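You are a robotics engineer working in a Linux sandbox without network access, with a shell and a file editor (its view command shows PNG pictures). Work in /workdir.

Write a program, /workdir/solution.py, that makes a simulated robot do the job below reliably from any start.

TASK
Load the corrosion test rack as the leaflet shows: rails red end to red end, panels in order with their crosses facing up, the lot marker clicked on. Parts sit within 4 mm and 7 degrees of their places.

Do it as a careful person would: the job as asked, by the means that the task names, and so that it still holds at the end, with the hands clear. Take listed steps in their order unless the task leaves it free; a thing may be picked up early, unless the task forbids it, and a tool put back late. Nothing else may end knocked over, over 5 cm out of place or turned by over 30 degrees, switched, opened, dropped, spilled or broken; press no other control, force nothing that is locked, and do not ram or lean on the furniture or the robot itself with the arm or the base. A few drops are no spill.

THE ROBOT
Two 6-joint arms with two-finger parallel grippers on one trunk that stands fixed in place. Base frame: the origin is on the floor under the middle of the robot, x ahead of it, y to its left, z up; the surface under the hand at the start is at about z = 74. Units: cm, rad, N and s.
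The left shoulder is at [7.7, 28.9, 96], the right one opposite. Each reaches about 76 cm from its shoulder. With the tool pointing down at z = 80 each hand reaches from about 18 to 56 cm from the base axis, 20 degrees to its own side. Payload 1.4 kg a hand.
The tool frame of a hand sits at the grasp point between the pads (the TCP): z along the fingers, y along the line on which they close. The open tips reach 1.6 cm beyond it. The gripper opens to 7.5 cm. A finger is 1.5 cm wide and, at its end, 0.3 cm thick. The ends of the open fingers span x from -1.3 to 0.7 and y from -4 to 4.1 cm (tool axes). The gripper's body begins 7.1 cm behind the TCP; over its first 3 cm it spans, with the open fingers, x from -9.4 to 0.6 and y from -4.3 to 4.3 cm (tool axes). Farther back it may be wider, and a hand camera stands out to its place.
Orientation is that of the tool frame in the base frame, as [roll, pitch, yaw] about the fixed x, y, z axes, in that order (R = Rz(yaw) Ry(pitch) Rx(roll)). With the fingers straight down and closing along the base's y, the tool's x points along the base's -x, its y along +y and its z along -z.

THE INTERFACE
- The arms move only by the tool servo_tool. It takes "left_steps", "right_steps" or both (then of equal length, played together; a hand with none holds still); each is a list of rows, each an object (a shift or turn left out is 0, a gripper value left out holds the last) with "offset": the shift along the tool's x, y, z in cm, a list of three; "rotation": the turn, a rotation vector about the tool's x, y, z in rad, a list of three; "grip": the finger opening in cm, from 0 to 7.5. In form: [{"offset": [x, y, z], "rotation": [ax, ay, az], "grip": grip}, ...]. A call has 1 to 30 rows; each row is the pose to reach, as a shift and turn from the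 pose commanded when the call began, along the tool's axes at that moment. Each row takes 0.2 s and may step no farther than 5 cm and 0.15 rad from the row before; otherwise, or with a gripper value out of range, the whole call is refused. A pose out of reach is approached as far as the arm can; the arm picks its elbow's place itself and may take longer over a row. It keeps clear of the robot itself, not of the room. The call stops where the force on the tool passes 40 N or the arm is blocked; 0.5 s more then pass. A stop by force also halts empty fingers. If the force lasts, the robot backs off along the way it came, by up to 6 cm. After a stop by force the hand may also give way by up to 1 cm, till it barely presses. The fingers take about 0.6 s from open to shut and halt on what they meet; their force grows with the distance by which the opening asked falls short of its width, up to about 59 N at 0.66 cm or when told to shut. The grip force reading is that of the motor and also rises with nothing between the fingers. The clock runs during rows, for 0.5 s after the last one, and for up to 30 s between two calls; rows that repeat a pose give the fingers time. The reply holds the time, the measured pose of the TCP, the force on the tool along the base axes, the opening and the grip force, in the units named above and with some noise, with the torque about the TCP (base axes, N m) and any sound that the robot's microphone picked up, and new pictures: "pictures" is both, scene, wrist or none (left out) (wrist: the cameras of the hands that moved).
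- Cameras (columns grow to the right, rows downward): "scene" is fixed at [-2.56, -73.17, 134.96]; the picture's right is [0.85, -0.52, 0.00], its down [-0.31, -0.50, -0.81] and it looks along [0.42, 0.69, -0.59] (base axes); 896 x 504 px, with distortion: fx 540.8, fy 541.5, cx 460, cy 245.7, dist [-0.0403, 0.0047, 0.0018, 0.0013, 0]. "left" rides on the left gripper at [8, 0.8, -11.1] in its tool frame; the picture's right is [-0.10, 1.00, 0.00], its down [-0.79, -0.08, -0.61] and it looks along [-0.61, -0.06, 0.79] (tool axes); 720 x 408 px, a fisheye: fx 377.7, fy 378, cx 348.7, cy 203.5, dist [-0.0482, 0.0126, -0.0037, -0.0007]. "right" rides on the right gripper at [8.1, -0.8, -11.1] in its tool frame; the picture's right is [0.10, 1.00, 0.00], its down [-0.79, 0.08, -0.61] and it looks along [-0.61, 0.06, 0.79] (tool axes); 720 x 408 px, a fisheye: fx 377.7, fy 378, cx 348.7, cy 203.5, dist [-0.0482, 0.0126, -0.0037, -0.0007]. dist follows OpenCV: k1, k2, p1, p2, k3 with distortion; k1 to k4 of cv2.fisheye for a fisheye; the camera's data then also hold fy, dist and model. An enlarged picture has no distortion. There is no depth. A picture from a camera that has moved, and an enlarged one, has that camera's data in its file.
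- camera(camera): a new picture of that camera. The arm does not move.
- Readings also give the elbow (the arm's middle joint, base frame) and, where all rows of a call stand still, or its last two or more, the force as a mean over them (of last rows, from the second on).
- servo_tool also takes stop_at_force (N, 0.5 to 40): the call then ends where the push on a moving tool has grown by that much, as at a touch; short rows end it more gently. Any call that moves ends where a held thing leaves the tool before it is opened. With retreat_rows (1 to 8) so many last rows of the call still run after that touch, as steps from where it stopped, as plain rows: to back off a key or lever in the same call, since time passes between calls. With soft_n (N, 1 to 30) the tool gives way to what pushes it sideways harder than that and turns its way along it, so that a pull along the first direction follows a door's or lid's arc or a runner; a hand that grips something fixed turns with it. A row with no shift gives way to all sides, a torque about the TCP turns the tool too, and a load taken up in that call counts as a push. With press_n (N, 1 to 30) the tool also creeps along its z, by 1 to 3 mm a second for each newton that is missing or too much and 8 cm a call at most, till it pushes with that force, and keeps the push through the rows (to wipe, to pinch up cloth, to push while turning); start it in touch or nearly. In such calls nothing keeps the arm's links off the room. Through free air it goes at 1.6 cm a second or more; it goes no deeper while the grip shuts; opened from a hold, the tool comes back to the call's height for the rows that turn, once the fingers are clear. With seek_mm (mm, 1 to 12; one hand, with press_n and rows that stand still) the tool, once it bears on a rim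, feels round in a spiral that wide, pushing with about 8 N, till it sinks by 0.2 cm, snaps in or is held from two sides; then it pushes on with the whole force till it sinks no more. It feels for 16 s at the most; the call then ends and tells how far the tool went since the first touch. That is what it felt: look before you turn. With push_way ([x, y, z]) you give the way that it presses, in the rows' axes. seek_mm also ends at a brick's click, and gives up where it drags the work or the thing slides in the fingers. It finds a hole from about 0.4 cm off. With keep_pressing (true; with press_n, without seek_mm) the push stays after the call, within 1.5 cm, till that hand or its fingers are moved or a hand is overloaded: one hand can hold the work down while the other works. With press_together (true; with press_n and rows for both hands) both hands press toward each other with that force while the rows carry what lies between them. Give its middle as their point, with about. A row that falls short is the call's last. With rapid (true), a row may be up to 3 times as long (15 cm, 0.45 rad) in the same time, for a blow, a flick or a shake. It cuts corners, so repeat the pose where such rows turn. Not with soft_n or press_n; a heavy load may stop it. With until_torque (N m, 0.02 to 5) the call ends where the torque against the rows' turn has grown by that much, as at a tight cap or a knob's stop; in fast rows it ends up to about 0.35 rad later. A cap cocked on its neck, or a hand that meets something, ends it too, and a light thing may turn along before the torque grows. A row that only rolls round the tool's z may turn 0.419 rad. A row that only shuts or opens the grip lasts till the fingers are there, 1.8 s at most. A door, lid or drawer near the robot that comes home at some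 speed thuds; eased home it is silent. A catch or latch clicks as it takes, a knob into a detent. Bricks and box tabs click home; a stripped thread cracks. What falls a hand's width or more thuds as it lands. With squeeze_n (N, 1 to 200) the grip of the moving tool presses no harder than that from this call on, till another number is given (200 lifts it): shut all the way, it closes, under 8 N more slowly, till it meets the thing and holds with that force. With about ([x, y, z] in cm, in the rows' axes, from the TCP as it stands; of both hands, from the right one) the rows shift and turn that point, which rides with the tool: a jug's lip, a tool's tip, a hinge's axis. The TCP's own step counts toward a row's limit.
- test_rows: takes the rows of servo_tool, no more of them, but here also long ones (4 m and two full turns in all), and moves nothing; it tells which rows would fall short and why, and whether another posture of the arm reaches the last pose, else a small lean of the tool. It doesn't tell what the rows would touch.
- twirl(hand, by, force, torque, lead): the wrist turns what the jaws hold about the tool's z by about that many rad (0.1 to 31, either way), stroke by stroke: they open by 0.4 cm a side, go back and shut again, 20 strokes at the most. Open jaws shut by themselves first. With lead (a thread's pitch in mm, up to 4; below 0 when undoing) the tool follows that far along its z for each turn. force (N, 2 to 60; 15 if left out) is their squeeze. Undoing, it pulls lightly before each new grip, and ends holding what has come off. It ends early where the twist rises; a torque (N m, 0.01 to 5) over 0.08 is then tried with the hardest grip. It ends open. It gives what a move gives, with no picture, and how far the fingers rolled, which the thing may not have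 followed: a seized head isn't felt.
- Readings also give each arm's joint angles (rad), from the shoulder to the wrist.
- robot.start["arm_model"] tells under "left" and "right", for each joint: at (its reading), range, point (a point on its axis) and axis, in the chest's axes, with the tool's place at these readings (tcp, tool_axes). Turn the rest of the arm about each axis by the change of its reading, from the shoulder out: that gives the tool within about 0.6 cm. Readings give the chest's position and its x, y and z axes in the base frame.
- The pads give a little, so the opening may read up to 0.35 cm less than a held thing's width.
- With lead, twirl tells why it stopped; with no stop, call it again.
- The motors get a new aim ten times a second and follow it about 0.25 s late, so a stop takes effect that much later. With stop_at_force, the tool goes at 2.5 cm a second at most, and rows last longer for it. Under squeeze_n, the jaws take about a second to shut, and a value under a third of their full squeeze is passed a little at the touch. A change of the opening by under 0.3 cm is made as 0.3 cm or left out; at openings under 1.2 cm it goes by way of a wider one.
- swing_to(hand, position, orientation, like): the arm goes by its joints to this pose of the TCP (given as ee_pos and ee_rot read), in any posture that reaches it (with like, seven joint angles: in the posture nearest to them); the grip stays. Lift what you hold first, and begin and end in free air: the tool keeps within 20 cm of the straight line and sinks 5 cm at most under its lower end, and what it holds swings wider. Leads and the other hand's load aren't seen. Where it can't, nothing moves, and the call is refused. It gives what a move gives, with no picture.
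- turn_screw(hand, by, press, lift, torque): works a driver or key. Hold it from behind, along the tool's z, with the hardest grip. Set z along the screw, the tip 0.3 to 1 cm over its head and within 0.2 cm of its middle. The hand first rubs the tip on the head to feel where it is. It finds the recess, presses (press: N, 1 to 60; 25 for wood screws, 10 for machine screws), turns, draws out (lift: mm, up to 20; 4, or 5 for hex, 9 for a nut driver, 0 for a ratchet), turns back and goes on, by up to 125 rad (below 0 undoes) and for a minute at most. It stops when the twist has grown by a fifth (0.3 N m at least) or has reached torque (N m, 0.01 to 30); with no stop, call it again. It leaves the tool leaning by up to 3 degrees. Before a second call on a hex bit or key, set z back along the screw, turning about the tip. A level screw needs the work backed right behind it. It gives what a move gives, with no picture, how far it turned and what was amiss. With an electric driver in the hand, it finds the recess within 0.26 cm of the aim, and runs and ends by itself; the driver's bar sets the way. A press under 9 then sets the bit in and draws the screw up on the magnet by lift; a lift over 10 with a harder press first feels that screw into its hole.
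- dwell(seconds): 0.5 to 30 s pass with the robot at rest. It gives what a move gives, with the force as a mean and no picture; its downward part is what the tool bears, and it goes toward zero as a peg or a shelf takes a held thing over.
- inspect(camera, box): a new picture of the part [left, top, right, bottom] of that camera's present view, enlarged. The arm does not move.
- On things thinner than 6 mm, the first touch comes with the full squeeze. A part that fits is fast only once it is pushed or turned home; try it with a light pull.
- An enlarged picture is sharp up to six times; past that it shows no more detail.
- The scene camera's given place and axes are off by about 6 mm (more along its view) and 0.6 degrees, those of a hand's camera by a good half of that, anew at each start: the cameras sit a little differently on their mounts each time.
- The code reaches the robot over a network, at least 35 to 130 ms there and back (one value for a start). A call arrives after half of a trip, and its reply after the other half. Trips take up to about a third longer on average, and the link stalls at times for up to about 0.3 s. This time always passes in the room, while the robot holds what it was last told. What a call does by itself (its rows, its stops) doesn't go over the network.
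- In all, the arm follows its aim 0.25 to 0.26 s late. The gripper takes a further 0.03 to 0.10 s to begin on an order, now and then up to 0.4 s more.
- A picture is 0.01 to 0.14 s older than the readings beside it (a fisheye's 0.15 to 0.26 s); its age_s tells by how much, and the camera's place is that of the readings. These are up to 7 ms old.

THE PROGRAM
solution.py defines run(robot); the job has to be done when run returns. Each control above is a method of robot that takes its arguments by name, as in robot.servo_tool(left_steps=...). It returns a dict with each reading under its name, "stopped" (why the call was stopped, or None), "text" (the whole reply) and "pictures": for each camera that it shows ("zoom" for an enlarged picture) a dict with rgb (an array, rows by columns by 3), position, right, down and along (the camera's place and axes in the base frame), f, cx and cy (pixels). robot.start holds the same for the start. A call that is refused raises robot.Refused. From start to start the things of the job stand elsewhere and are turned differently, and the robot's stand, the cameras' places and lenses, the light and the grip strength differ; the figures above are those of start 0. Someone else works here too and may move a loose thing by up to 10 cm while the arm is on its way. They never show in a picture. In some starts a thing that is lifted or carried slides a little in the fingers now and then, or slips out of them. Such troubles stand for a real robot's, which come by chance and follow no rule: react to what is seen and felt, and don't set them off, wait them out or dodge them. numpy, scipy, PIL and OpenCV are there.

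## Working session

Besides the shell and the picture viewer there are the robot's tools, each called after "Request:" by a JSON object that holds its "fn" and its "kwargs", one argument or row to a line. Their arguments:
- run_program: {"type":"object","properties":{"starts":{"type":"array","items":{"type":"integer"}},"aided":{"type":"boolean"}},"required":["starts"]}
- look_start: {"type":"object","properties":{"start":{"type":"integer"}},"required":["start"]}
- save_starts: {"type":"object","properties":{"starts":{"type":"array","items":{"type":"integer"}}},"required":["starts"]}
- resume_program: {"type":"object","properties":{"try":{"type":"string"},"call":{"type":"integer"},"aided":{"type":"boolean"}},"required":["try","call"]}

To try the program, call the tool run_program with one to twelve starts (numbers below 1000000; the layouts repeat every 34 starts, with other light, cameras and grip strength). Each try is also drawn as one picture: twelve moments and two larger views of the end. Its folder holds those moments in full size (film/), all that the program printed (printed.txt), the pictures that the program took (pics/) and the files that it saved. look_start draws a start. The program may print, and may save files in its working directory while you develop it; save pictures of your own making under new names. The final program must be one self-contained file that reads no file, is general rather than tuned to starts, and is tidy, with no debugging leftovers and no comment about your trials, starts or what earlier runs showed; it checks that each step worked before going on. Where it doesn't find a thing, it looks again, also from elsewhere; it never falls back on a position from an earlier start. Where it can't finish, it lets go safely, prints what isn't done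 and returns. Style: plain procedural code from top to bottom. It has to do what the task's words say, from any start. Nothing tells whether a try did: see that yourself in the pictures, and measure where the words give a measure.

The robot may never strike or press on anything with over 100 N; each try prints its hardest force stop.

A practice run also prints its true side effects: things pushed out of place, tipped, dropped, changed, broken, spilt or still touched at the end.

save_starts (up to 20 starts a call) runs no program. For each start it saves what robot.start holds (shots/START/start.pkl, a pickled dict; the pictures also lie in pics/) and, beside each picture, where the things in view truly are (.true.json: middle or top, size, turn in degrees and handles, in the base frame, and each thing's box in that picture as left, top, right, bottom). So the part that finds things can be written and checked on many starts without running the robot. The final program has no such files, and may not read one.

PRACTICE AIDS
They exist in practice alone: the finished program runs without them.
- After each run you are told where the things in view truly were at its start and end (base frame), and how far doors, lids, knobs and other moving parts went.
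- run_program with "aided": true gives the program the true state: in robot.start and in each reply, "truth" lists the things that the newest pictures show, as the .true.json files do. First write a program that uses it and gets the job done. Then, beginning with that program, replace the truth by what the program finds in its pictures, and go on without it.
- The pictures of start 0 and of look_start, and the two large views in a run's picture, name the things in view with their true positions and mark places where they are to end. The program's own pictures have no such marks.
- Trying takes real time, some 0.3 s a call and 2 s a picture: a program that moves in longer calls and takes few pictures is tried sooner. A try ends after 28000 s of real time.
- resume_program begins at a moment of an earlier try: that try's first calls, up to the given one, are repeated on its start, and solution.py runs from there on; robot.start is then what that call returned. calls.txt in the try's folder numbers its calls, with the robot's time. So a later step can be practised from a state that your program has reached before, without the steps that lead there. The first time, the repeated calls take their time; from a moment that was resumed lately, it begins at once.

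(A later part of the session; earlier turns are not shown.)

View /workdir/my/sc0.png

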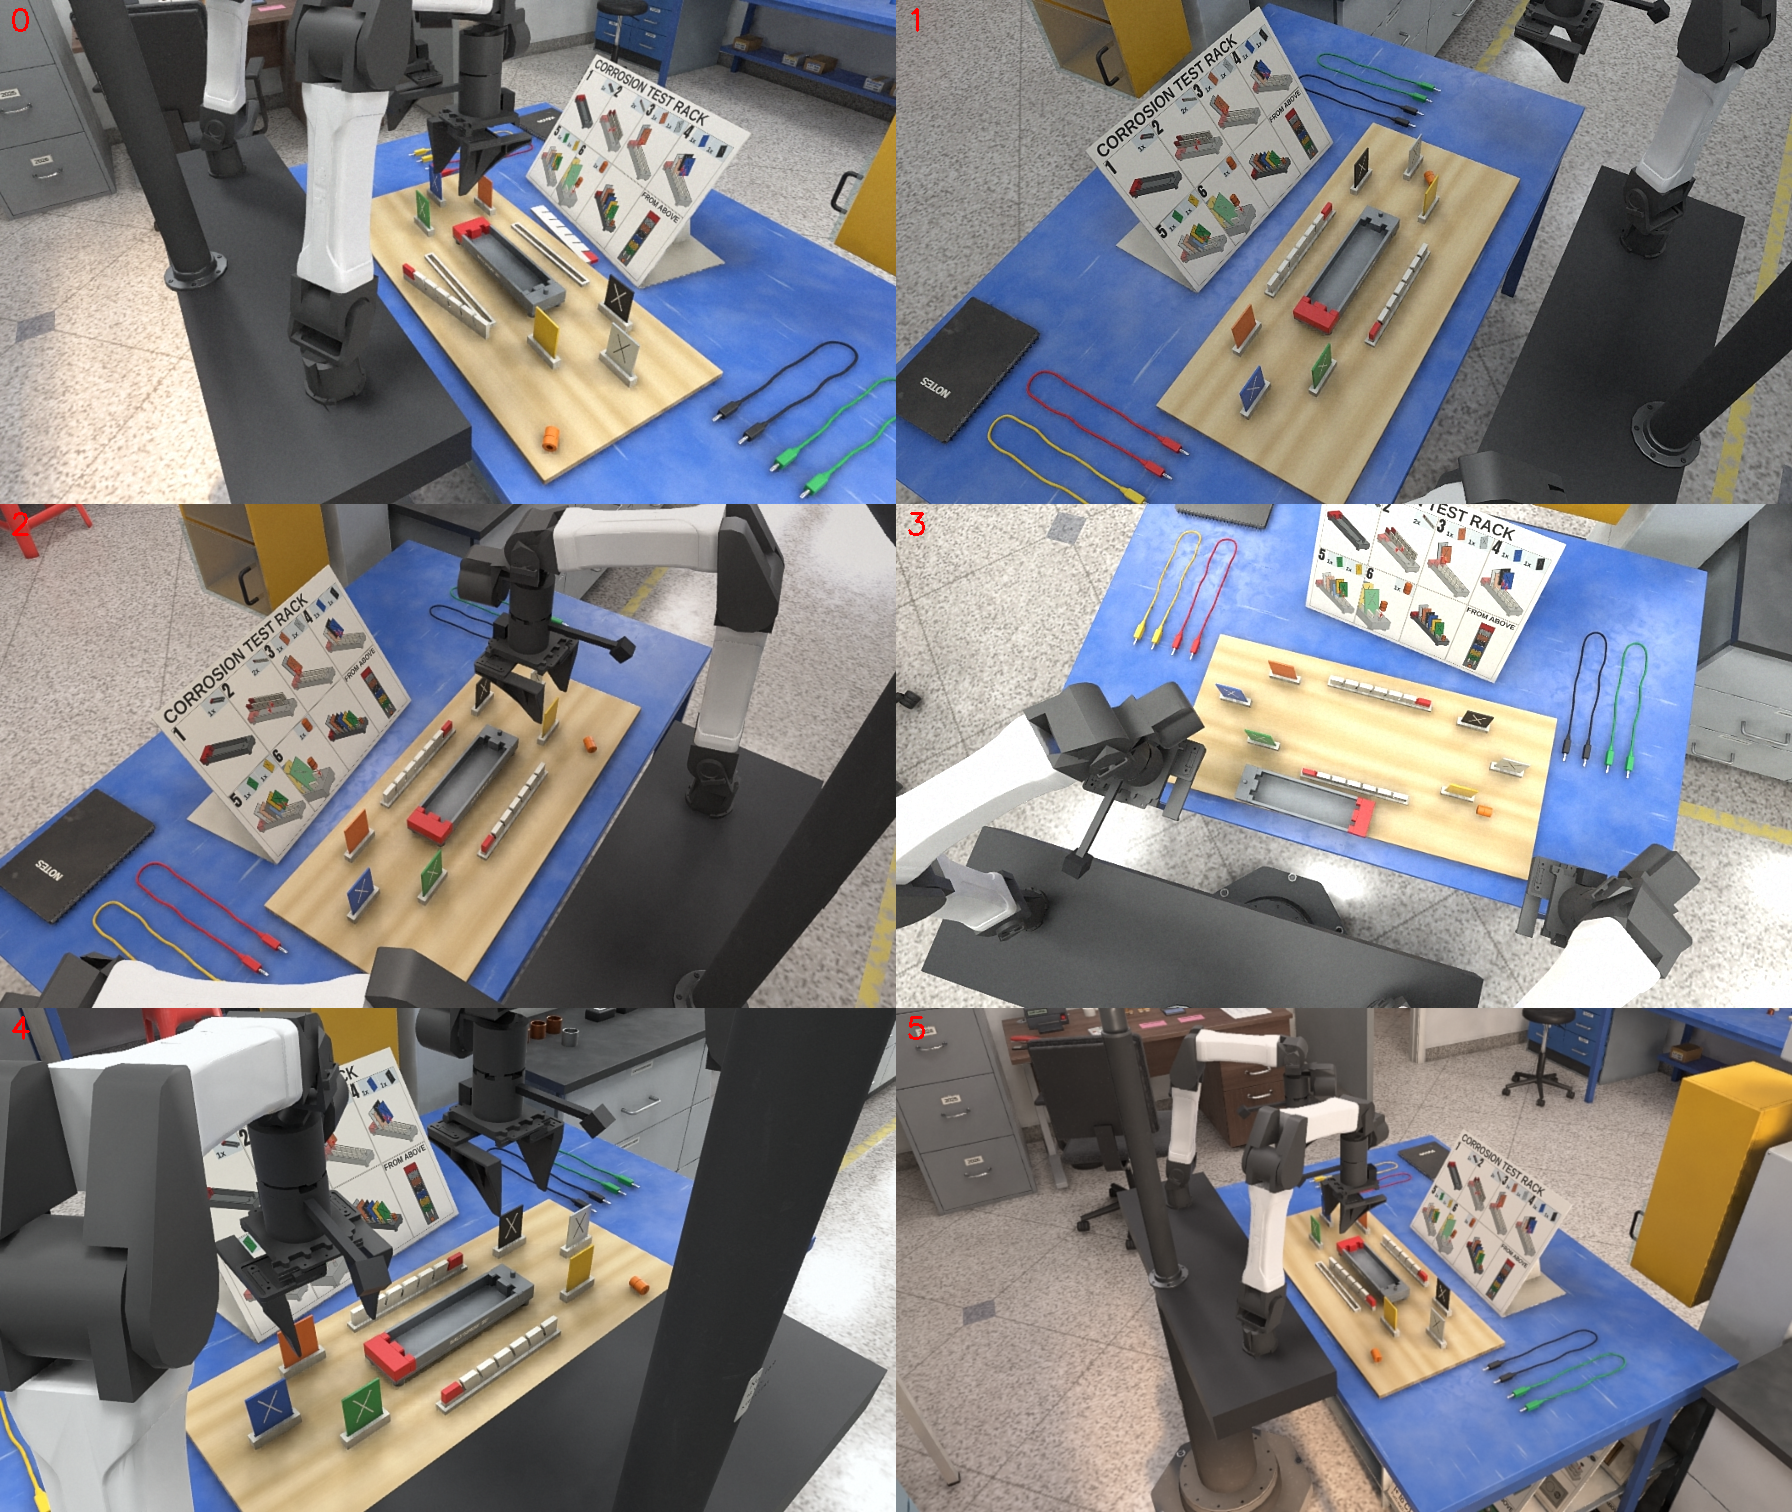

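```bash
cd /workdir; cat > lay.py <<'E'
import json,numpy as np
for s in range(34):
    T={}
    for c in ['scene','right','left']:
        for t in json.load(open(f'shots/{s}/pics/000_{c}.true.json'))['things']:
            T[(t['name'],tuple(t['centre']))]=t
    L=list(T.values())
    P={t['name'].split()[0]:t for t in L if 'test panel' in t['name']}
    def f(n): return [t for t in L if n in t['name']]
    def g(t): return '(%.1f,%.1f,%.1f y%d t%d)'%(*t['centre'],t['yaw'],t['tilt'])
    c=np.mean([t['centre'] for t in P.values()],0)
    print(s,'np',len(P),'pc %.1f %.1f'%(c[0],c[1]),'base',*[g(t) for t in f('rack base')],'rails',*[g(t) for t in f('rail')],'mk',*[g(t) for t in f('marker')],'leaf',*[g(t) for t in f('leaflet')])
    odd=[(k,g(t)) for k,t in P.items() if t['tilt']!=0 or abs(t['centre'][2]-78.9)>.1]
    print('      ',' '.join('%s %.0f,%.0f,%d'%(k[:3],t['centre'][0]-c[0],t['centre'][1]-c[1],t['yaw']) for k,t in sorted(P.items())),odd)
E
python3 lay.py
```

```text
0 np 6 pc 42.8 -13.0 base (41.8,-13.0,77.4 y-90 t0) rails (28.3,-15.3,76.7 y-78 t0) (58.6,-8.6,74.4 y82 t90) mk (27.3,-44.2,76.1 y-47 t90) leaf (72.1,-8.9,87.3 y-99 t0)
       bla 7,-19,180 blu 0,27,180 cop 7,19,0 gre -7,19,180 yel -7,-19,0 zin -0,-27,180 []
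1 np 6 pc 48.4 -9.0 base (47.4,-9.0,77.4 y-91 t0) rails (37.9,-8.9,76.7 y-91 t0) (56.9,-9.1,76.7 y89 t0) mk (43.9,-34.7,76.1 y103 t90) leaf
       bla 7,-19,179 blu 0,27,179 cop 7,19,-1 gre -7,19,179 yel -7,-19,-1 zin -0,-27,179 []
2 np 6 pc 43.2 -19.2 base (42.2,-19.2,77.4 y-89 t0) rails (32.7,-19.3,76.7 y-89 t0) (51.7,-19.2,76.7 y91 t0) mk (28.5,-39.3,76.1 y97 t90) leaf (71.0,-10.9,87.3 y-85 t0)
       bla 7,-19,-179 blu -0,27,-179 cop 7,19,1 gre -7,19,-179 yel -7,-19,1 zin 0,-27,-179 []
3 np 6 pc 52.4 -14.8 base (36.5,-7.1,77.4 y89 t0) rails (41.9,-15.0,76.7 y-89 t0) (60.9,-14.7,76.7 y91 t0) mk (44.0,-39.5,76.1 y-134 t90) leaf
       bla 7,-19,-179 blu -0,27,-179 cop 7,19,1 gre -7,19,-179 yel -7,-19,1 zin 0,-27,-179 []
4 np 6 pc 37.7 -19.0 base (36.7,-19.0,77.4 y-90 t0) rails (27.2,-19.0,76.7 y-90 t0) (46.2,-19.0,76.7 y90 t0) mk (25.0,-45.2,76.1 y155 t90) leaf (65.3,-17.3,87.3 y-82 t0)
       bla 7,-19,-180 blu -0,27,-180 cop 7,19,0 gre -7,19,-180 yel -7,-19,0 zin 0,-27,-180 []
5 np 6 pc 43.2 -8.6 base (42.2,-8.7,77.4 y-89 t0) rails (35.6,-10.8,76.7 y95 t0) (51.7,-8.4,76.7 y91 t0) mk (29.5,-34.6,76.1 y-53 t90) leaf (71.7,-14.6,87.3 y-91 t0)
       bla 7,-19,-179 blu -1,27,-179 cop 7,19,1 gre -7,19,-179 yel -7,-19,1 zin 1,-27,-179 []
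6 np 6 pc 47.6 -13.3 base (46.6,-13.3,77.4 y-91 t0) rails (37.1,-13.2,76.7 y-91 t0) (56.1,-13.4,76.7 y89 t0) mk (26.0,-22.9,74.9 y-149 t90) leaf
       bla 7,-19,179 blu 0,27,179 cop 7,19,-1 gre -7,19,179 yel -7,-19,-1 zin -0,-27,179 []
7 np 6 pc 38.4 -18.9 base (39.8,-24.0,77.4 y-92 t0) rails (27.9,-18.7,76.7 y-91 t0) (49.8,-18.9,76.7 y91 t0) mk (24.4,-45.7,76.1 y-124 t90) leaf (65.4,-9.8,87.3 y-94 t0)
       bla 7,-19,179 blu 1,27,179 cop 7,19,-1 gre -7,19,179 yel -7,-19,-1 zin -1,-27,179 []
8 np 6 pc 47.8 -18.9 base (49.2,-17.5,77.4 y-95 t0) rails (37.3,-19.0,76.7 y-89 t0) (56.3,-18.8,76.7 y91 t0) mk (41.1,-44.7,76.1 y55 t90) leaf
       bla 7,-19,-179 blu -0,27,-179 cop 7,19,1 gre -7,19,-179 yel -7,-19,1 zin 0,-27,-179 []
9 np 6 pc 43.5 -13.9 base (42.5,-13.8,77.4 y-92 t0) rails (33.0,-13.5,76.7 y-92 t0) (54.7,-9.5,76.7 y-87 t0) mk (26.0,-47.0,76.1 y-74 t90) leaf (71.1,-10.6,87.3 y-94 t0)
       bla 6,-19,178 blu 1,27,178 cop 8,19,-2 gre -6,19,178 yel -8,-19,-2 zin -1,-27,178 []
10 np 6 pc 43.3 -15.0 base (42.3,-15.0,77.4 y-89 t0) rails (32.8,-15.2,76.7 y-89 t0) (51.8,-14.8,76.7 y91 t0) mk (31.1,-47.5,76.1 y3 t90) leaf
       bla 7,-19,-179 blu -1,27,-179 cop 7,19,1 gre -7,19,-179 yel -7,-19,1 zin 0,-27,-179 []
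11 np 6 pc 46.2 -19.4 base (28.5,-12.3,77.4 y-100 t0) rails (35.7,-19.3,76.7 y-91 t0) (54.7,-19.5,76.7 y89 t0) mk (32.7,-48.7,76.1 y-155 t90) leaf (74.0,-27.2,87.3 y-82 t0)
       bla 7,-19,179 blu 0,27,179 cop 7,19,-1 gre -7,19,179 yel -7,-19,-1 zin -0,-27,179 []
12 np 6 pc 37.3 -14.2 base (36.3,-14.2,77.4 y-88 t0) rails (26.8,-14.5,76.7 y-88 t0) (45.8,-13.8,76.7 y92 t0) mk (19.1,-18.5,76.1 y5 t90) leaf (63.3,-14.7,87.3 y-89 t0)
       bla 8,-19,-178 blu -1,27,-178 cop 6,19,2 gre -8,19,-178 yel -6,-19,2 zin 1,-27,-178 []
13 np 6 pc 42.0 -19.5 base (42.7,-13.0,77.4 y-88 t0) rails (35.1,-22.1,76.7 y97 t0) (50.4,-19.2,76.7 y92 t0) mk (23.1,-20.0,76.1 y171 t90) leaf (71.9,-10.6,87.3 y-98 t0)
       bla 8,-19,-178 blu -1,27,-178 cop 6,19,2 gre -8,19,-178 yel -6,-19,2 zin 1,-27,-178 []
14 np 6 pc 47.5 -14.0 base (46.5,-14.0,77.4 y-90 t0) rails (37.0,-14.0,76.7 y-90 t0) (56.0,-14.0,76.7 y90 t0) mk (37.8,-44.7,76.1 y-10 t90) leaf
       bla 7,-19,180 blu 0,27,180 cop 7,19,0 gre -7,19,180 yel -7,-19,0 zin 0,-27,180 []
15 np 6 pc 48.1 -22.8 base (47.1,-22.8,77.4 y-90 t0) rails (35.0,-19.8,76.7 y96 t0) (61.0,-23.2,76.7 y87 t0) mk (39.0,-55.0,76.1 y59 t90) leaf
       bla 7,-19,180 blu 0,27,180 cop 7,19,0 gre -7,19,180 yel -7,-19,0 zin -0,-27,180 []
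16 np 6 pc 47.7 -14.0 base (46.4,-17.4,77.4 y-99 t0) rails (37.2,-13.4,76.7 y-93 t0) (56.2,-14.4,76.7 y87 t0) mk (32.4,-47.7,76.1 y2 t90) leaf
       bla 6,-19,177 blu 1,27,177 cop 8,19,-3 gre -6,19,177 yel -8,-19,-3 zin -1,-27,177 []
17 np 6 pc 38.1 -9.3 base (37.1,-9.3,77.4 y-89 t0) rails (23.2,-12.3,76.7 y84 t0) (49.5,-13.4,76.7 y99 t0) mk (29.3,-44.4,76.1 y-10 t89) leaf
       bla 7,-19,-179 blu -1,27,-179 cop 7,19,1 gre -7,19,-179 yel -7,-19,1 zin 1,-27,-179 []
18 np 6 pc 42.4 30.9 base (43.0,5.9,77.4 y141 t0) rails (40.4,28.3,76.7 y-50 t0) (48.3,37.0,76.7 y135 t0) mk (54.6,12.9,76.1 y149 t90) leaf (59.9,56.0,87.3 y-34 t0)
       bla 18,-8,-135 blu -19,19,-135 cop -9,18,45 gre -18,8,-135 yel 9,-18,45 zin 19,-19,-135 []
19 np 6 pc 47.4 -24.6 base (46.4,-24.6,77.4 y-90 t0) rails (36.9,-24.7,76.7 y-90 t0) (52.4,-23.0,76.7 y85 t0) mk (39.4,-57.9,76.1 y-68 t90) leaf
       bla 7,-19,-180 blu -0,27,-180 cop 7,19,0 gre -7,19,-180 yel -7,-19,0 zin 0,-27,-180 []
20 np 6 pc 51.2 -9.1 base (34.3,-1.8,77.4 y91 t0) rails (40.7,-9.1,76.7 y-90 t0) (61.9,-11.5,76.7 y89 t0) mk (35.3,-31.0,76.1 y13 t90) leaf
       bla 7,-19,180 blu 0,27,180 cop 7,19,0 gre -7,19,180 yel -7,-19,0 zin -0,-27,180 []
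21 np 6 pc 53.8 -14.3 base (52.8,-14.3,77.4 y-91 t0) rails (43.3,-14.1,76.7 y-91 t0) (62.3,-14.5,76.7 y89 t0) mk (37.3,-48.2,76.1 y-2 t90) leaf
       bla 7,-19,179 blu 0,27,179 cop 7,19,-1 gre -7,19,179 yel -7,-19,-1 zin -0,-27,179 []
22 np 6 pc 42.8 -3.2 base (41.8,-3.2,77.4 y-90 t0) rails (34.8,-6.5,76.7 y-84 t0) (54.5,-4.8,76.7 y-92 t0) mk (24.3,-4.9,76.1 y124 t90) leaf (70.5,-10.4,87.3 y-85 t0)
       bla 7,-19,-180 blu -0,27,-180 cop 7,19,0 gre -7,19,-180 yel -7,-19,0 zin 0,-27,-180 []
23 np 6 pc 47.6 -8.3 base (28.0,-4.8,76.9 y92 t14) rails (37.1,-8.4,76.7 y-90 t0) (56.1,-8.3,76.7 y90 t0) mk (33.3,-35.8,76.1 y-150 t90) leaf
       bla 7,-19,-180 blu -0,27,-180 cop 7,19,0 gre -7,19,-180 yel -7,-19,0 zin 0,-27,-180 []
24 np 6 pc 56.7 0.4 base (42.1,-10.5,77.4 y139 t0) rails (49.2,-7.0,76.7 y-45 t0) (62.7,6.4,76.7 y135 t0) mk (72.3,-24.3,76.1 y84 t90) leaf
       bla 18,-9,-135 blu -19,19,-135 cop -8,18,45 gre -18,9,-135 yel 8,-18,45 zin 19,-19,-135 []
25 np 6 pc 47.5 -14.0 base (46.5,-14.0,77.4 y-90 t0) rails (37.0,-14.0,76.7 y-90 t0) (56.0,-14.0,76.7 y90 t0) mk (41.9,-39.4,76.1 y18 t90) leaf
       bla 7,-19,180 blu 0,27,180 cop 7,19,0 gre -7,19,180 yel -7,-19,0 zin 0,-27,180 []
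26 np 6 pc 37.5 -9.0 base (36.5,-9.0,77.4 y-90 t0) rails (27.0,-9.0,76.7 y-90 t0) (46.0,-9.0,76.7 y90 t0) mk (20.4,-10.7,76.1 y76 t90) leaf
       bla 7,-19,180 blu 0,27,180 cop 7,19,0 gre -7,19,180 yel -7,-19,0 zin 0,-27,180 []
27 np 6 pc 43.5 -14.9 base (42.8,-18.9,77.4 y93 t0) rails (33.0,-14.7,76.7 y-91 t0) (52.0,-15.1,76.7 y89 t0) mk (31.6,-54.9,74.9 y89 t90) leaf (70.4,-13.5,87.3 y-87 t0)
       bla 7,-19,179 blu 1,27,179 cop 7,19,-1 gre -7,19,179 yel -7,-19,-1 zin -1,-27,179 []
28 np 6 pc 48.5 -19.9 base (47.5,-19.9,77.4 y-92 t0) rails (41.3,-16.0,76.7 y83 t0) (57.0,-20.2,76.7 y88 t0) mk (34.4,-41.8,76.1 y0 t90) leaf
       bla 6,-19,178 blu 1,27,178 cop 8,19,-2 gre -6,19,178 yel -8,-19,-2 zin -1,-27,178 []
29 np 6 pc 42.5 -9.0 base (41.5,-9.0,77.4 y-90 t0) rails (32.0,-9.0,76.7 y-90 t0) (58.6,-10.3,74.4 y98 t90) mk (27.7,-39.2,76.1 y73 t90) leaf (72.4,-16.0,87.3 y-89 t0)
       bla 7,-19,180 blu 0,27,180 cop 7,19,0 gre -7,19,180 yel -7,-19,0 zin 0,-27,180 []
30 np 6 pc 51.4 -8.9 base (52.4,-17.8,77.4 y92 t0) rails (40.9,-8.6,76.7 y-92 t0) (59.9,-9.1,76.7 y88 t0) mk (33.8,-13.2,76.1 y-44 t90) leaf
       bla 6,-19,178 blu 1,27,178 cop 7,19,-2 gre -6,19,178 yel -8,-19,-2 zin -1,-27,178 []
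31 np 6 pc 38.6 -4.6 base (37.6,-4.6,77.4 y-92 t0) rails (28.1,-4.3,76.7 y-92 t0) (47.1,-4.9,76.7 y88 t0) mk (20.0,-30.0,76.1 y-2 t90) leaf
       bla 6,-19,178 blu 1,27,178 cop 8,19,-2 gre -6,19,178 yel -8,-19,-2 zin -1,-27,178 []
32 np 6 pc 47.5 -23.8 base (46.5,-23.8,77.4 y-91 t0) rails (37.0,-23.7,76.7 y-91 t0) (56.0,-23.9,76.7 y89 t0) mk (43.3,-54.1,76.1 y-24 t90) leaf
       bla 7,-19,179 blu 0,27,179 cop 7,19,-1 gre -7,19,179 yel -7,-19,-1 zin -0,-27,179 []
33 np 6 pc 47.5 -14.0 base (46.5,-14.0,77.4 y-90 t0) rails (37.0,-14.0,76.7 y-90 t0) (60.4,-10.1,76.7 y101 t0) mk (38.5,-47.7,76.1 y3 t90) leaf
       bla 7,-19,180 blu 0,27,180 cop 7,19,0 gre -7,19,180 yel -7,-19,0 zin 0,-27,180 []
```

View /workdir/my/sc6.png

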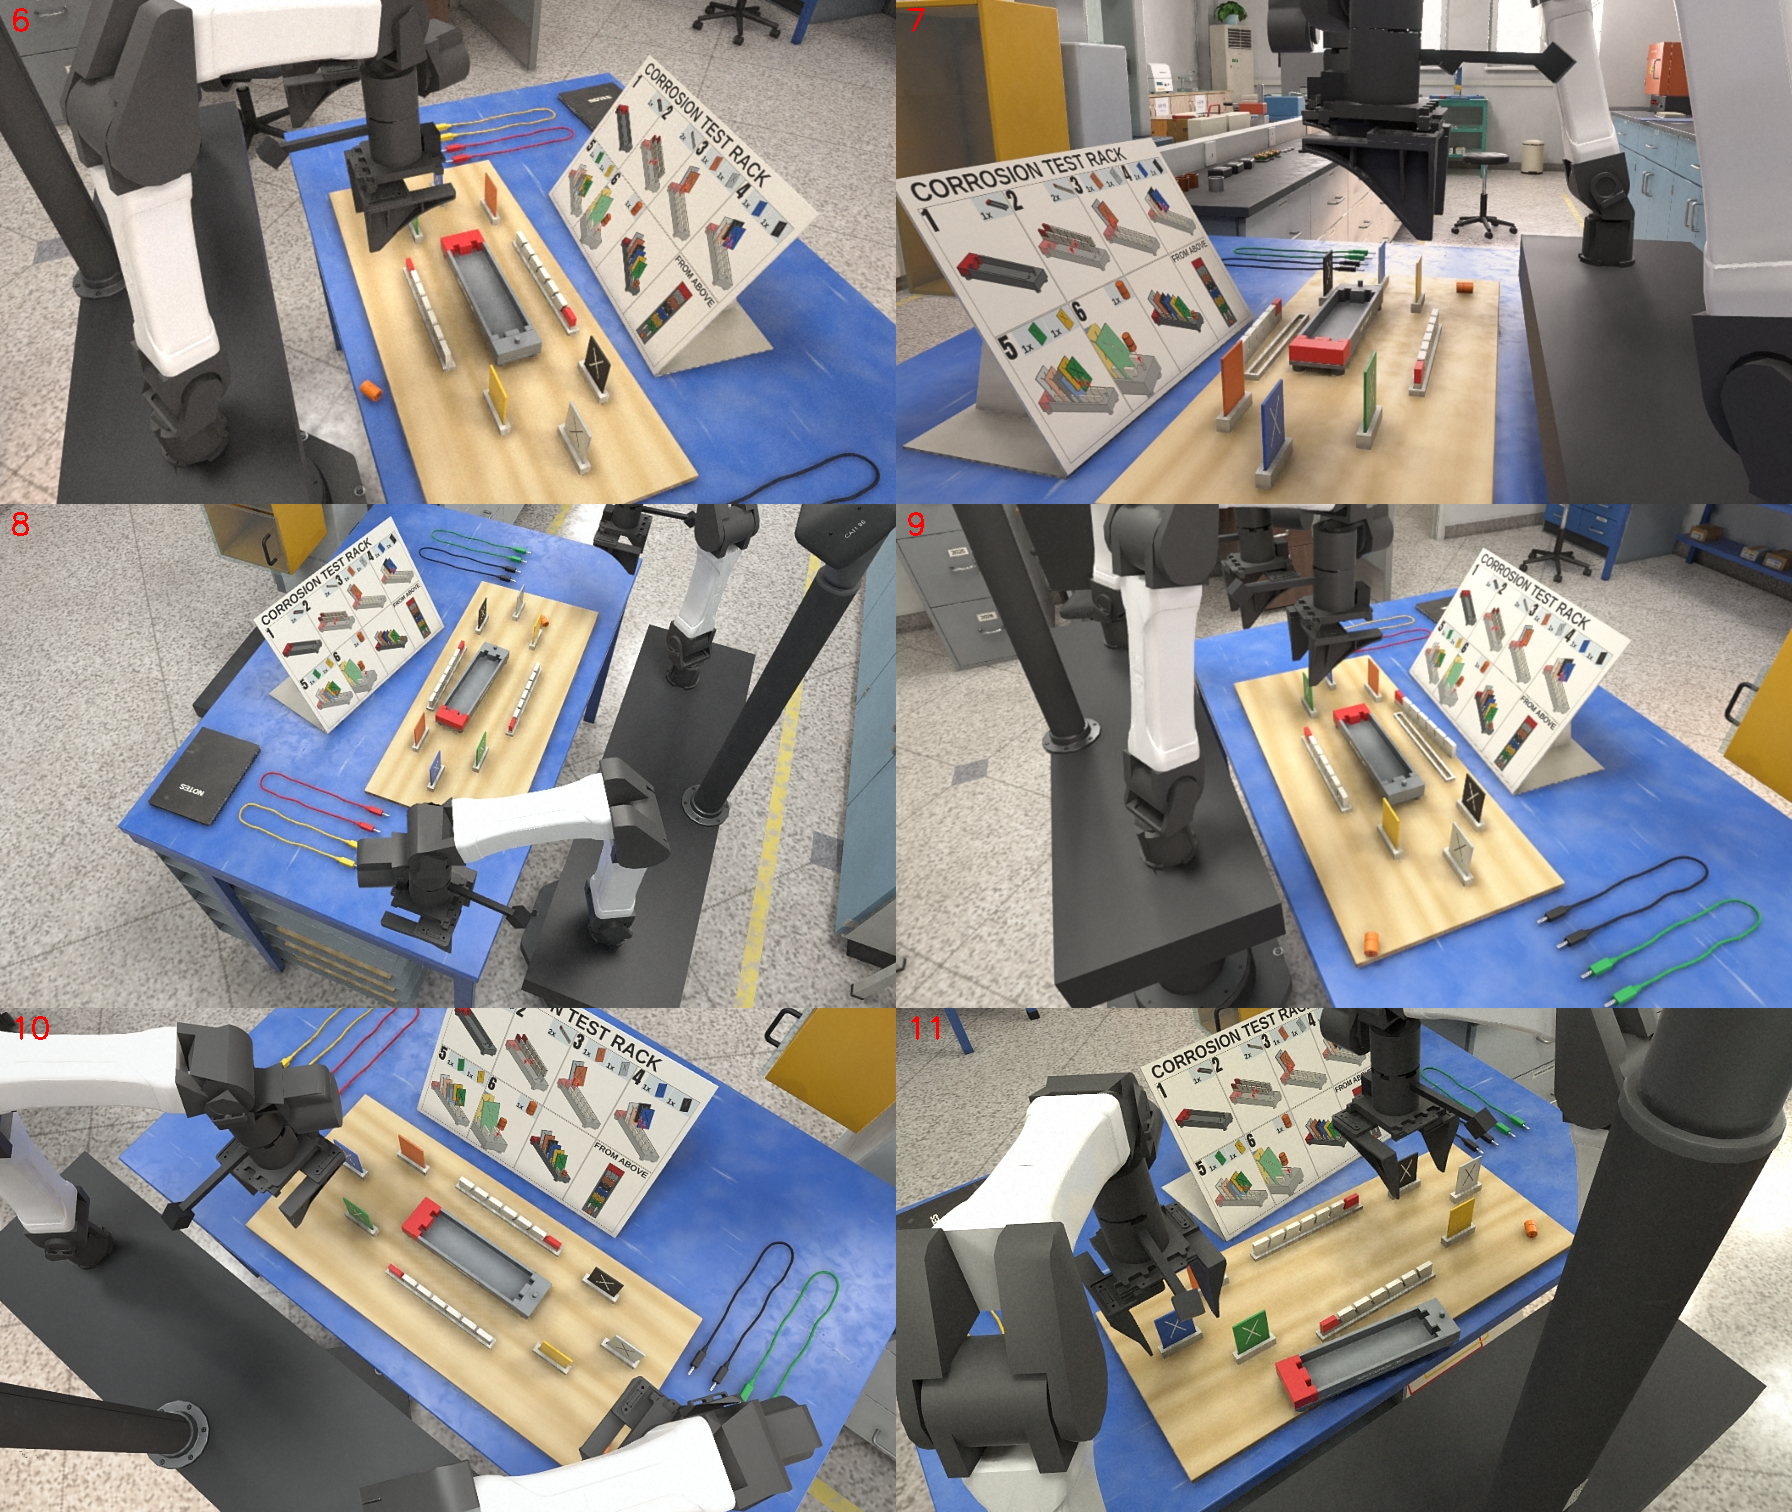

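View /workdir/my/sc18.png

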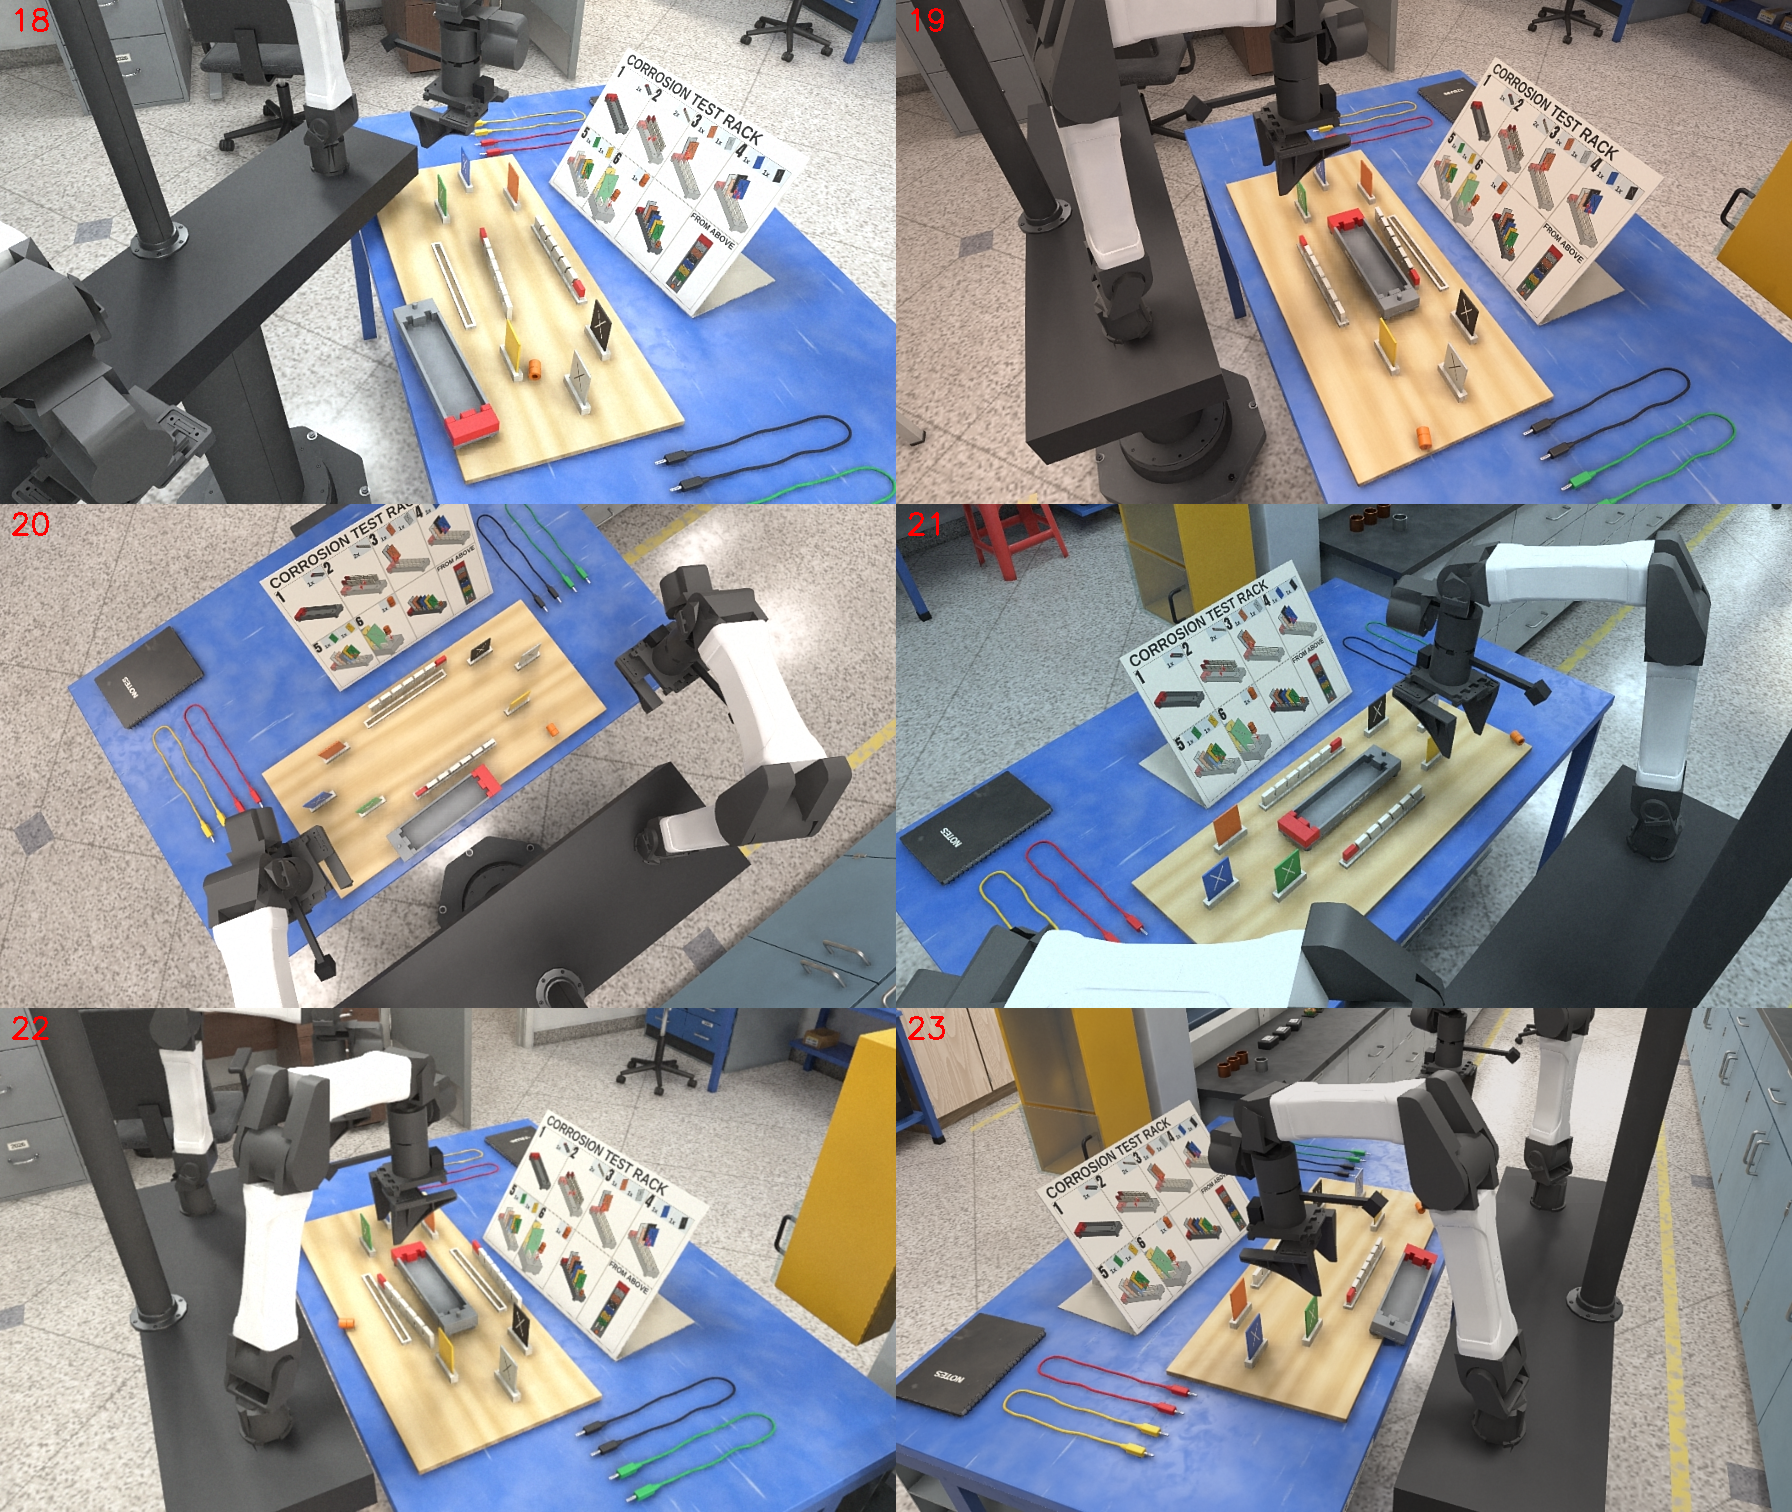

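View /workdir/my/sc24.png

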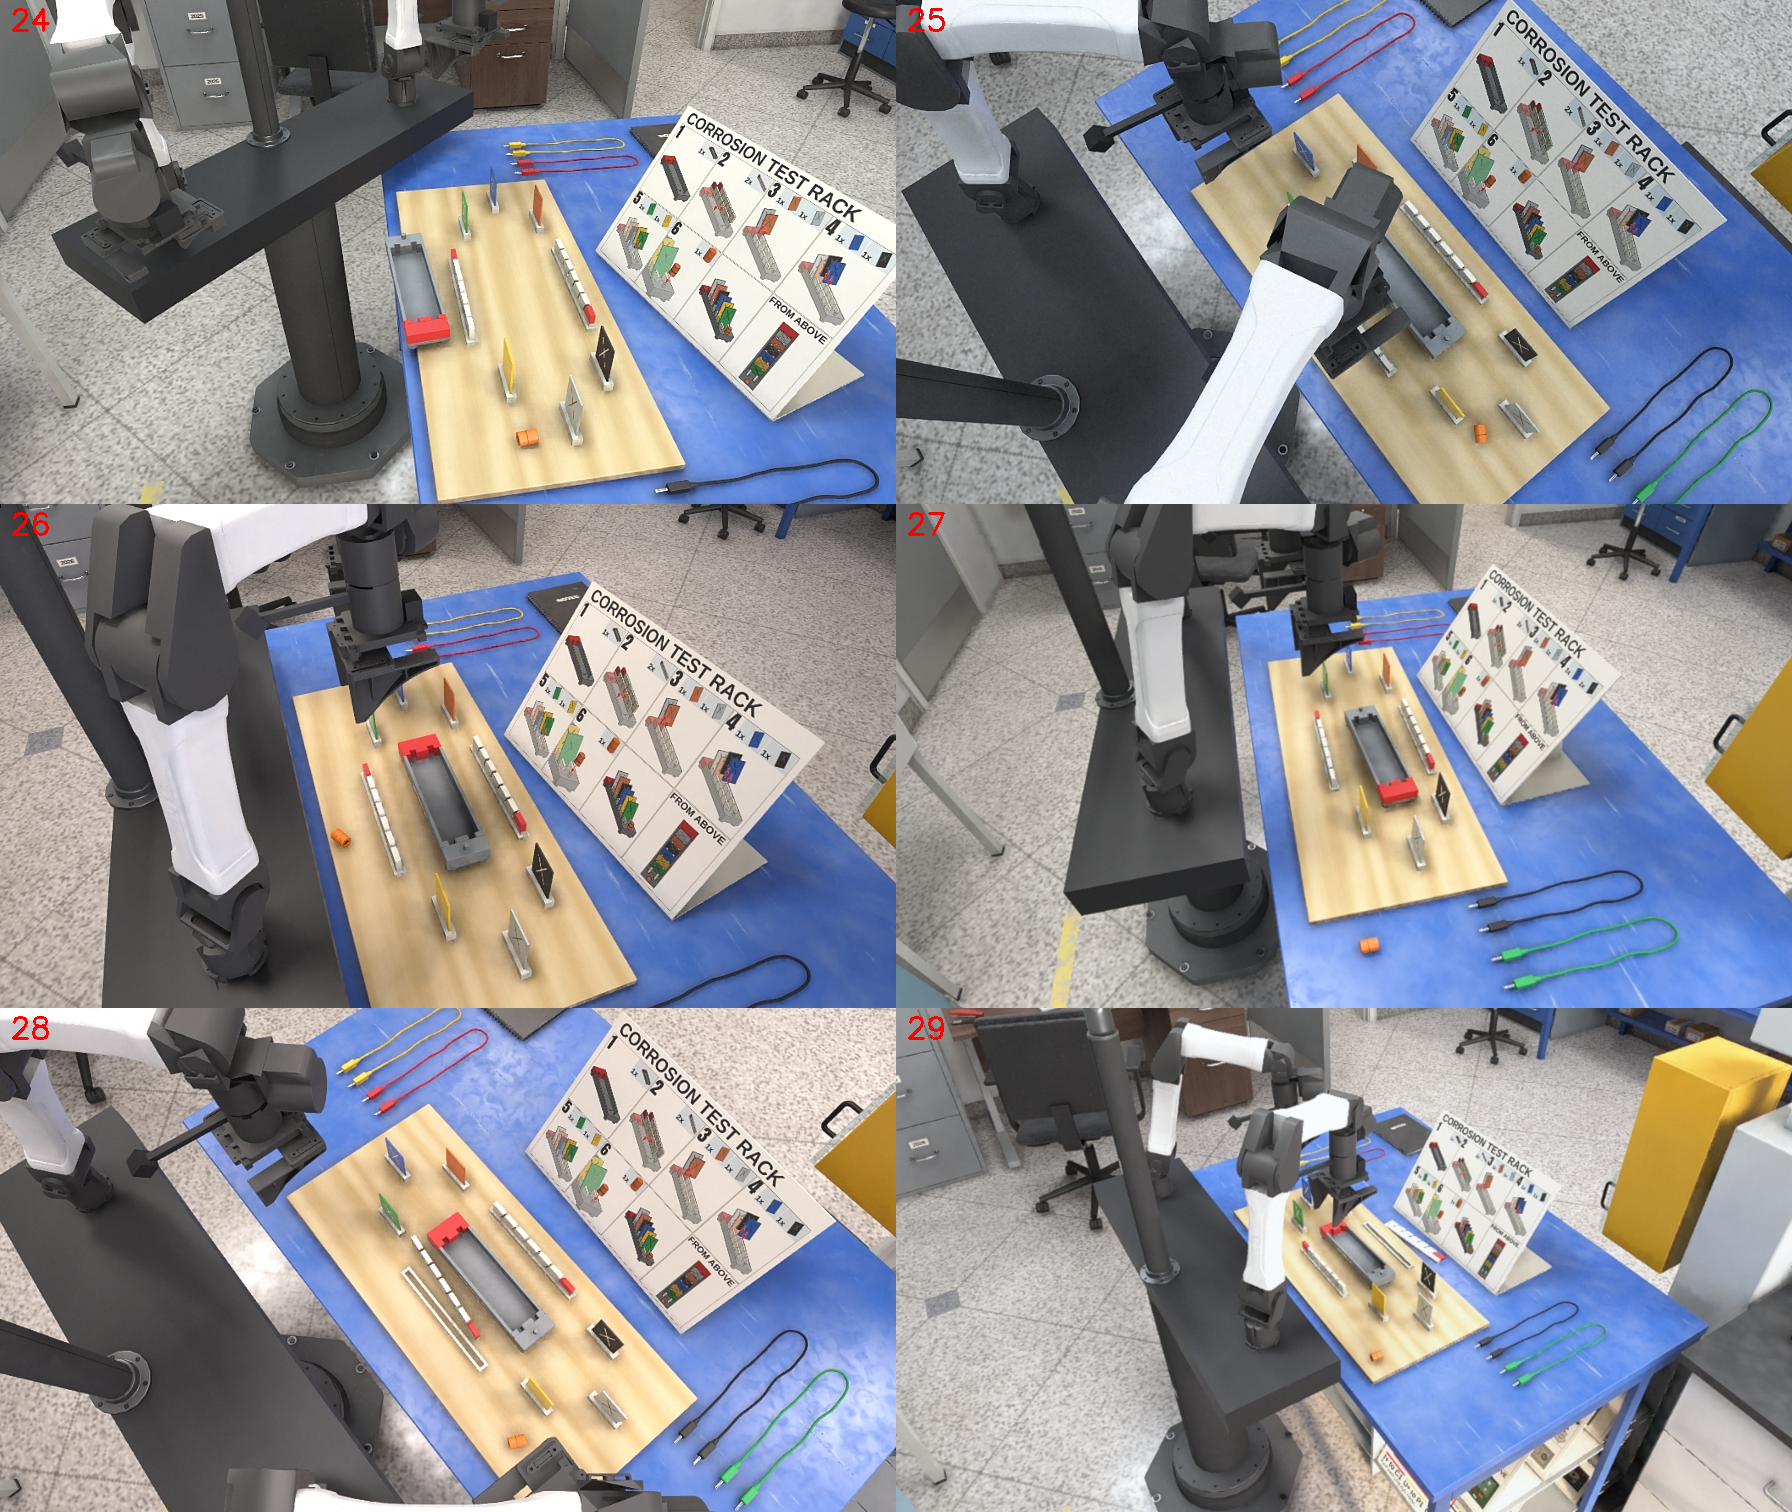

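```bash
cd /workdir; cat > solution.py <<'E'
import numpy as np, cv2
def run(robot):
    boxes={'l1':[540,80,700,240],'l3':[630,150,830,330],'l5':[500,170,660,320],'l7':[590,260,760,410],
       'base':[380,220,520,380],'bred':[385,222,460,280],'bgrey':[430,310,505,372],'rail':[350,250,420,380],'rail2':[460,220,540,340],'mk':[320,315,362,355],'pan':[420,350,570,490]}
    for k,b in boxes.items():
        r=robot.inspect(camera='scene',box=b)
        p=r['pictures']['zoom']
        print(k,{a:(v if a!='rgb' else v.shape) for a,v in p.items()}, r['time'] if 'time' in r else r.keys())
        cv2.imwrite(f'z_{k}.png',p['rgb'][:,:,::-1])
    print(r['text'])
E
```

```text
(no output)
```

Request:
{"fn": "run_program", "kwargs": {
  "starts": [26]
}}

```text
start 26: the program ran to its end; ended at 1 s after 11 calls; force stops 0; side effects: none; picture: runs/003_start26/film.png
truly, at the start (base frame, cm): panel rack base middle [36.5, -9.0, 77.4], turned -90.0 degrees; slotted rail middle [27.0, -9.0, 76.7], turned -90.0 degrees; slotted rail middle [46.0, -9.0, 76.7], turned 90.0 degrees; zinc plated test panel middle [37.5, -36.0, 78.9], turned 180.0 degrees; copper plated test panel middle [44.5, 10.0, 78.9], turned 0.0 degrees; black oxide test panel middle [44.5, -28.0, 78.9], turned 180.0 degrees; blue painted test panel middle [37.5, 18.0, 78.9], turned 180.0 degrees; yellow painted test panel middle [30.5, -28.0, 78.9], turned 0.0 degrees; green painted test panel middle [30.5, 10.0, 78.9], turned 180.0 degrees; lot marker middle [20.4, -10.7, 76.1], turned 76.0 degrees; corrosion test kit board middle [34.5, -9.0, 75.3], turned -90.0 degrees; red banana plug middle [45.2, 29.5, 74.6], turned -90.0 degrees; red banana plug middle [45.2, 33.5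, 74.6], turned -90.0 degrees; yellow banana plug middle [45.2, 38.0, 74.6], turned -90.0 degrees; yellow banana plug middle [45.2, 42.0, 74.6], turned -90.0 degrees; red test lead middle [60.6, 31.5, 74.3]
truly, at the end (base frame, cm): panel rack base middle [36.5, -9.0, 77.4], turned -90.0 degrees; slotted rail middle [27.0, -9.0, 76.7], turned -90.0 degrees; slotted rail middle [46.0, -9.0, 76.7], turned 90.0 degrees; zinc plated test panel middle [37.5, -36.0, 78.9], turned 180.0 degrees; copper plated test panel middle [44.5, 10.0, 78.9], turned 0.0 degrees; black oxide test panel middle [44.5, -28.0, 78.9], turned 180.0 degrees; blue painted test panel middle [37.5, 18.0, 78.9], turned 180.0 degrees; yellow painted test panel middle [30.5, -28.0, 78.9], turned 0.0 degrees; green painted test panel middle [30.5, 10.0, 78.9], turned 180.0 degrees; lot marker middle [20.4, -10.7, 76.1], turned 76.0 degrees; corrosion test kit board middle [34.5, -9.0, 75.3], turned -90.0 degrees; red banana plug middle [45.2, 29.5, 74.6], turned -90.0 degrees; red banana plug middle [45.2, 33.5, 74.6], turned -90.0 degrees; yellow banana plug middle [45.2, 38.0, 74.6], turned -90.0 degrees; yellow banana plug middle [45.2, 42.0, 74.6], turned -90.0 degrees; red test lead middle [60.6, 31.5, 74.3]
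17.93, -67.44, 147.2 ]), 'right': array([ 0.9367, -0.3501,  0.    ]), 'down': array([-0.2443, -0.6535, -0.7164]), 'along': array([ 0.2508,  0.671 , -0.6977]), 'f': 1900.7, 'cx': 479.7, 'cy': 81.0, 'age_s': 0.053, 'rgb': (506, 896, 3)} dict_keys(['stopped', 'text', '3.16 times; it has an f, cx and cy of its own', 'pictures'])
bred {'position': array([ 17.93, -67.44, 147.2 ]), 'right': array([ 0.9367, -0.3501,  0.    ]), 'down': array([-0.2443, -0.6535, -0.7164]), 'along': array([ 0.2508,  0.671 , -0.6977]), 'f': 5245.2, 'cx': 775.2, 'cy': 206.7, 'age_s': 0.02, 'rgb': (506, 896, 3)} dict_keys(['stopped', 'text', '8.72 times; it has an f, cx and cy of its own', 'pictures'])
bgrey {'position': array([ 17.93, -67.44, 147.2 ]), 'right': array([ 0.9367, -0.3501,  0.    ]), 'down': array([-0.2443, -0.6535, -0.7164]), 'along': array([ 0.2508,  0.671 , -0.6977]), 'f': 4907.0, 'cx': 387.2, 'cy': -523.7, 'age_s': 0.034, 'rgb': (506, 896, 3)} dict_keys(['stopped', 'text', '8.16 times; it has an f, cx and cy of its own', 'pictures'])
rail {'position': array([ 17.93, -67.44, 147.2 ]), 'right': array([ 0.9367, -0.3501,  0.    ]), 'down': array([-0.2443, -0.6535, -0.7164]), 'along': array([ 0.2508,  0.671 , -0.6977]), 'f': 2336.5, 'cx': 740.0, 'cy': -16.6, 'age_s': 0.044, 'rgb': (506, 896, 3)} dict_keys(['stopped', 'text', '3.88 times; it has an f, cx and cy of its own', 'pictures'])
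rail2 {'position': array([ 17.93, -67.44, 147.2 ]), 'right': array([ 0.9367, -0.3501,  0.    ]), 'down': array([-0.2443, -0.6535, -0.7164]), 'along': array([ 0.2508,  0.671 , -0.6977]), 'f': 2537.0, 'cx': 279.2, 'cy': 108.2, 'age_s': 0.034, 'rgb': (506, 896, 3)} dict_keys(['stopped', 'text', '4.22 times; it has an f, cx and cy of its own', 'pictures'])
mk {'position': array([ 17.93, -67.44, 147.2 ]), 'right': array([ 0.9367, -0.3501,  0.    ]), 'down': array([-0.2443, -0.6535, -0.7164]), 'along': array([ 0.2508,  0.671 , -0.6977]), 'f': 7578.8, 'cx': 1951.8, 'cy': -873.1, 'age_s': 0.024, 'rgb': (506, 896, 3)} dict_keys(['stopped', 'text', '12.60 times; it has an f, cx and cy of its own', 'pictures'])
pan {'position': array([ 17.93, -67.44, 147.2 ]), 'right': array([ 0.9367, -0.3501,  0.    ]), 'down': array([-0.2443, -0.6535, -0.7164]), 'along': array([ 0.2508,  0.671 , -0.6977]), 'f': 2157.5, 'cx': 322.1, 'cy': -373.6, 'age_s': 0.024, 'rgb': (506, 896, 3)} dict_keys(['stopped', 'text', '3.59 times; it has an f, cx and cy of its own', 'pictures'])
3.59 times; it has an f, cx and cy of its own
```

```bash
cd /workdir; ls runs/003_start26 runs/003_start26/*/; cd runs/003_start26; python3 -c "
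import cv2,numpy as np
g=lambda k:cv2.imread(f'z_{k}.png')
cv2.imwrite('/workdir/my/a.png',np.vstack([np.hstack([g('l1'),g('l3')]),np.hstack([g('l5'),g('l7')])]))
cv2.imwrite('/workdir/my/b.png',np.vstack([np.hstack([g('base'),g('bred')]),np.hstack([g('bgrey'),g('rail2')]),np.hstack([g('mk'),g('pan')])]))
"
```

```text
runs/003_start26:
calls.txt
film
film.png
pics
printed.txt
solution.py
z_base.png
z_bgrey.png
z_bred.png
z_l1.png
z_l3.png
z_l5.png
z_l7.png
z_mk.png
z_pan.png
z_rail.png
z_rail2.png

runs/003_start26/film/:
00_0s.png
01_0s.png
02_0s.png
03_0s.png
04_0s.png
05_0s.png
06_1s.png
07_1s.png
08_1s.png
09_1s.png
10_1s.png
11_1s.png

runs/003_start26/pics/:
000_left.json
000_left.png
000_right.json
000_right.png
000_scene.json
000_scene.png
001_zoom.json
001_zoom.png
002_zoom.json
002_zoom.png
003_zoom.json
003_zoom.png
004_zoom.json
004_zoom.png
005_zoom.json
005_zoom.png
006_zoom.json
006_zoom.png
007_zoom.json
007_zoom.png
008_zoom.json
008_zoom.png
009_zoom.json
009_zoom.png
010_zoom.json
010_zoom.png
011_zoom.json
011_zoom.png
```

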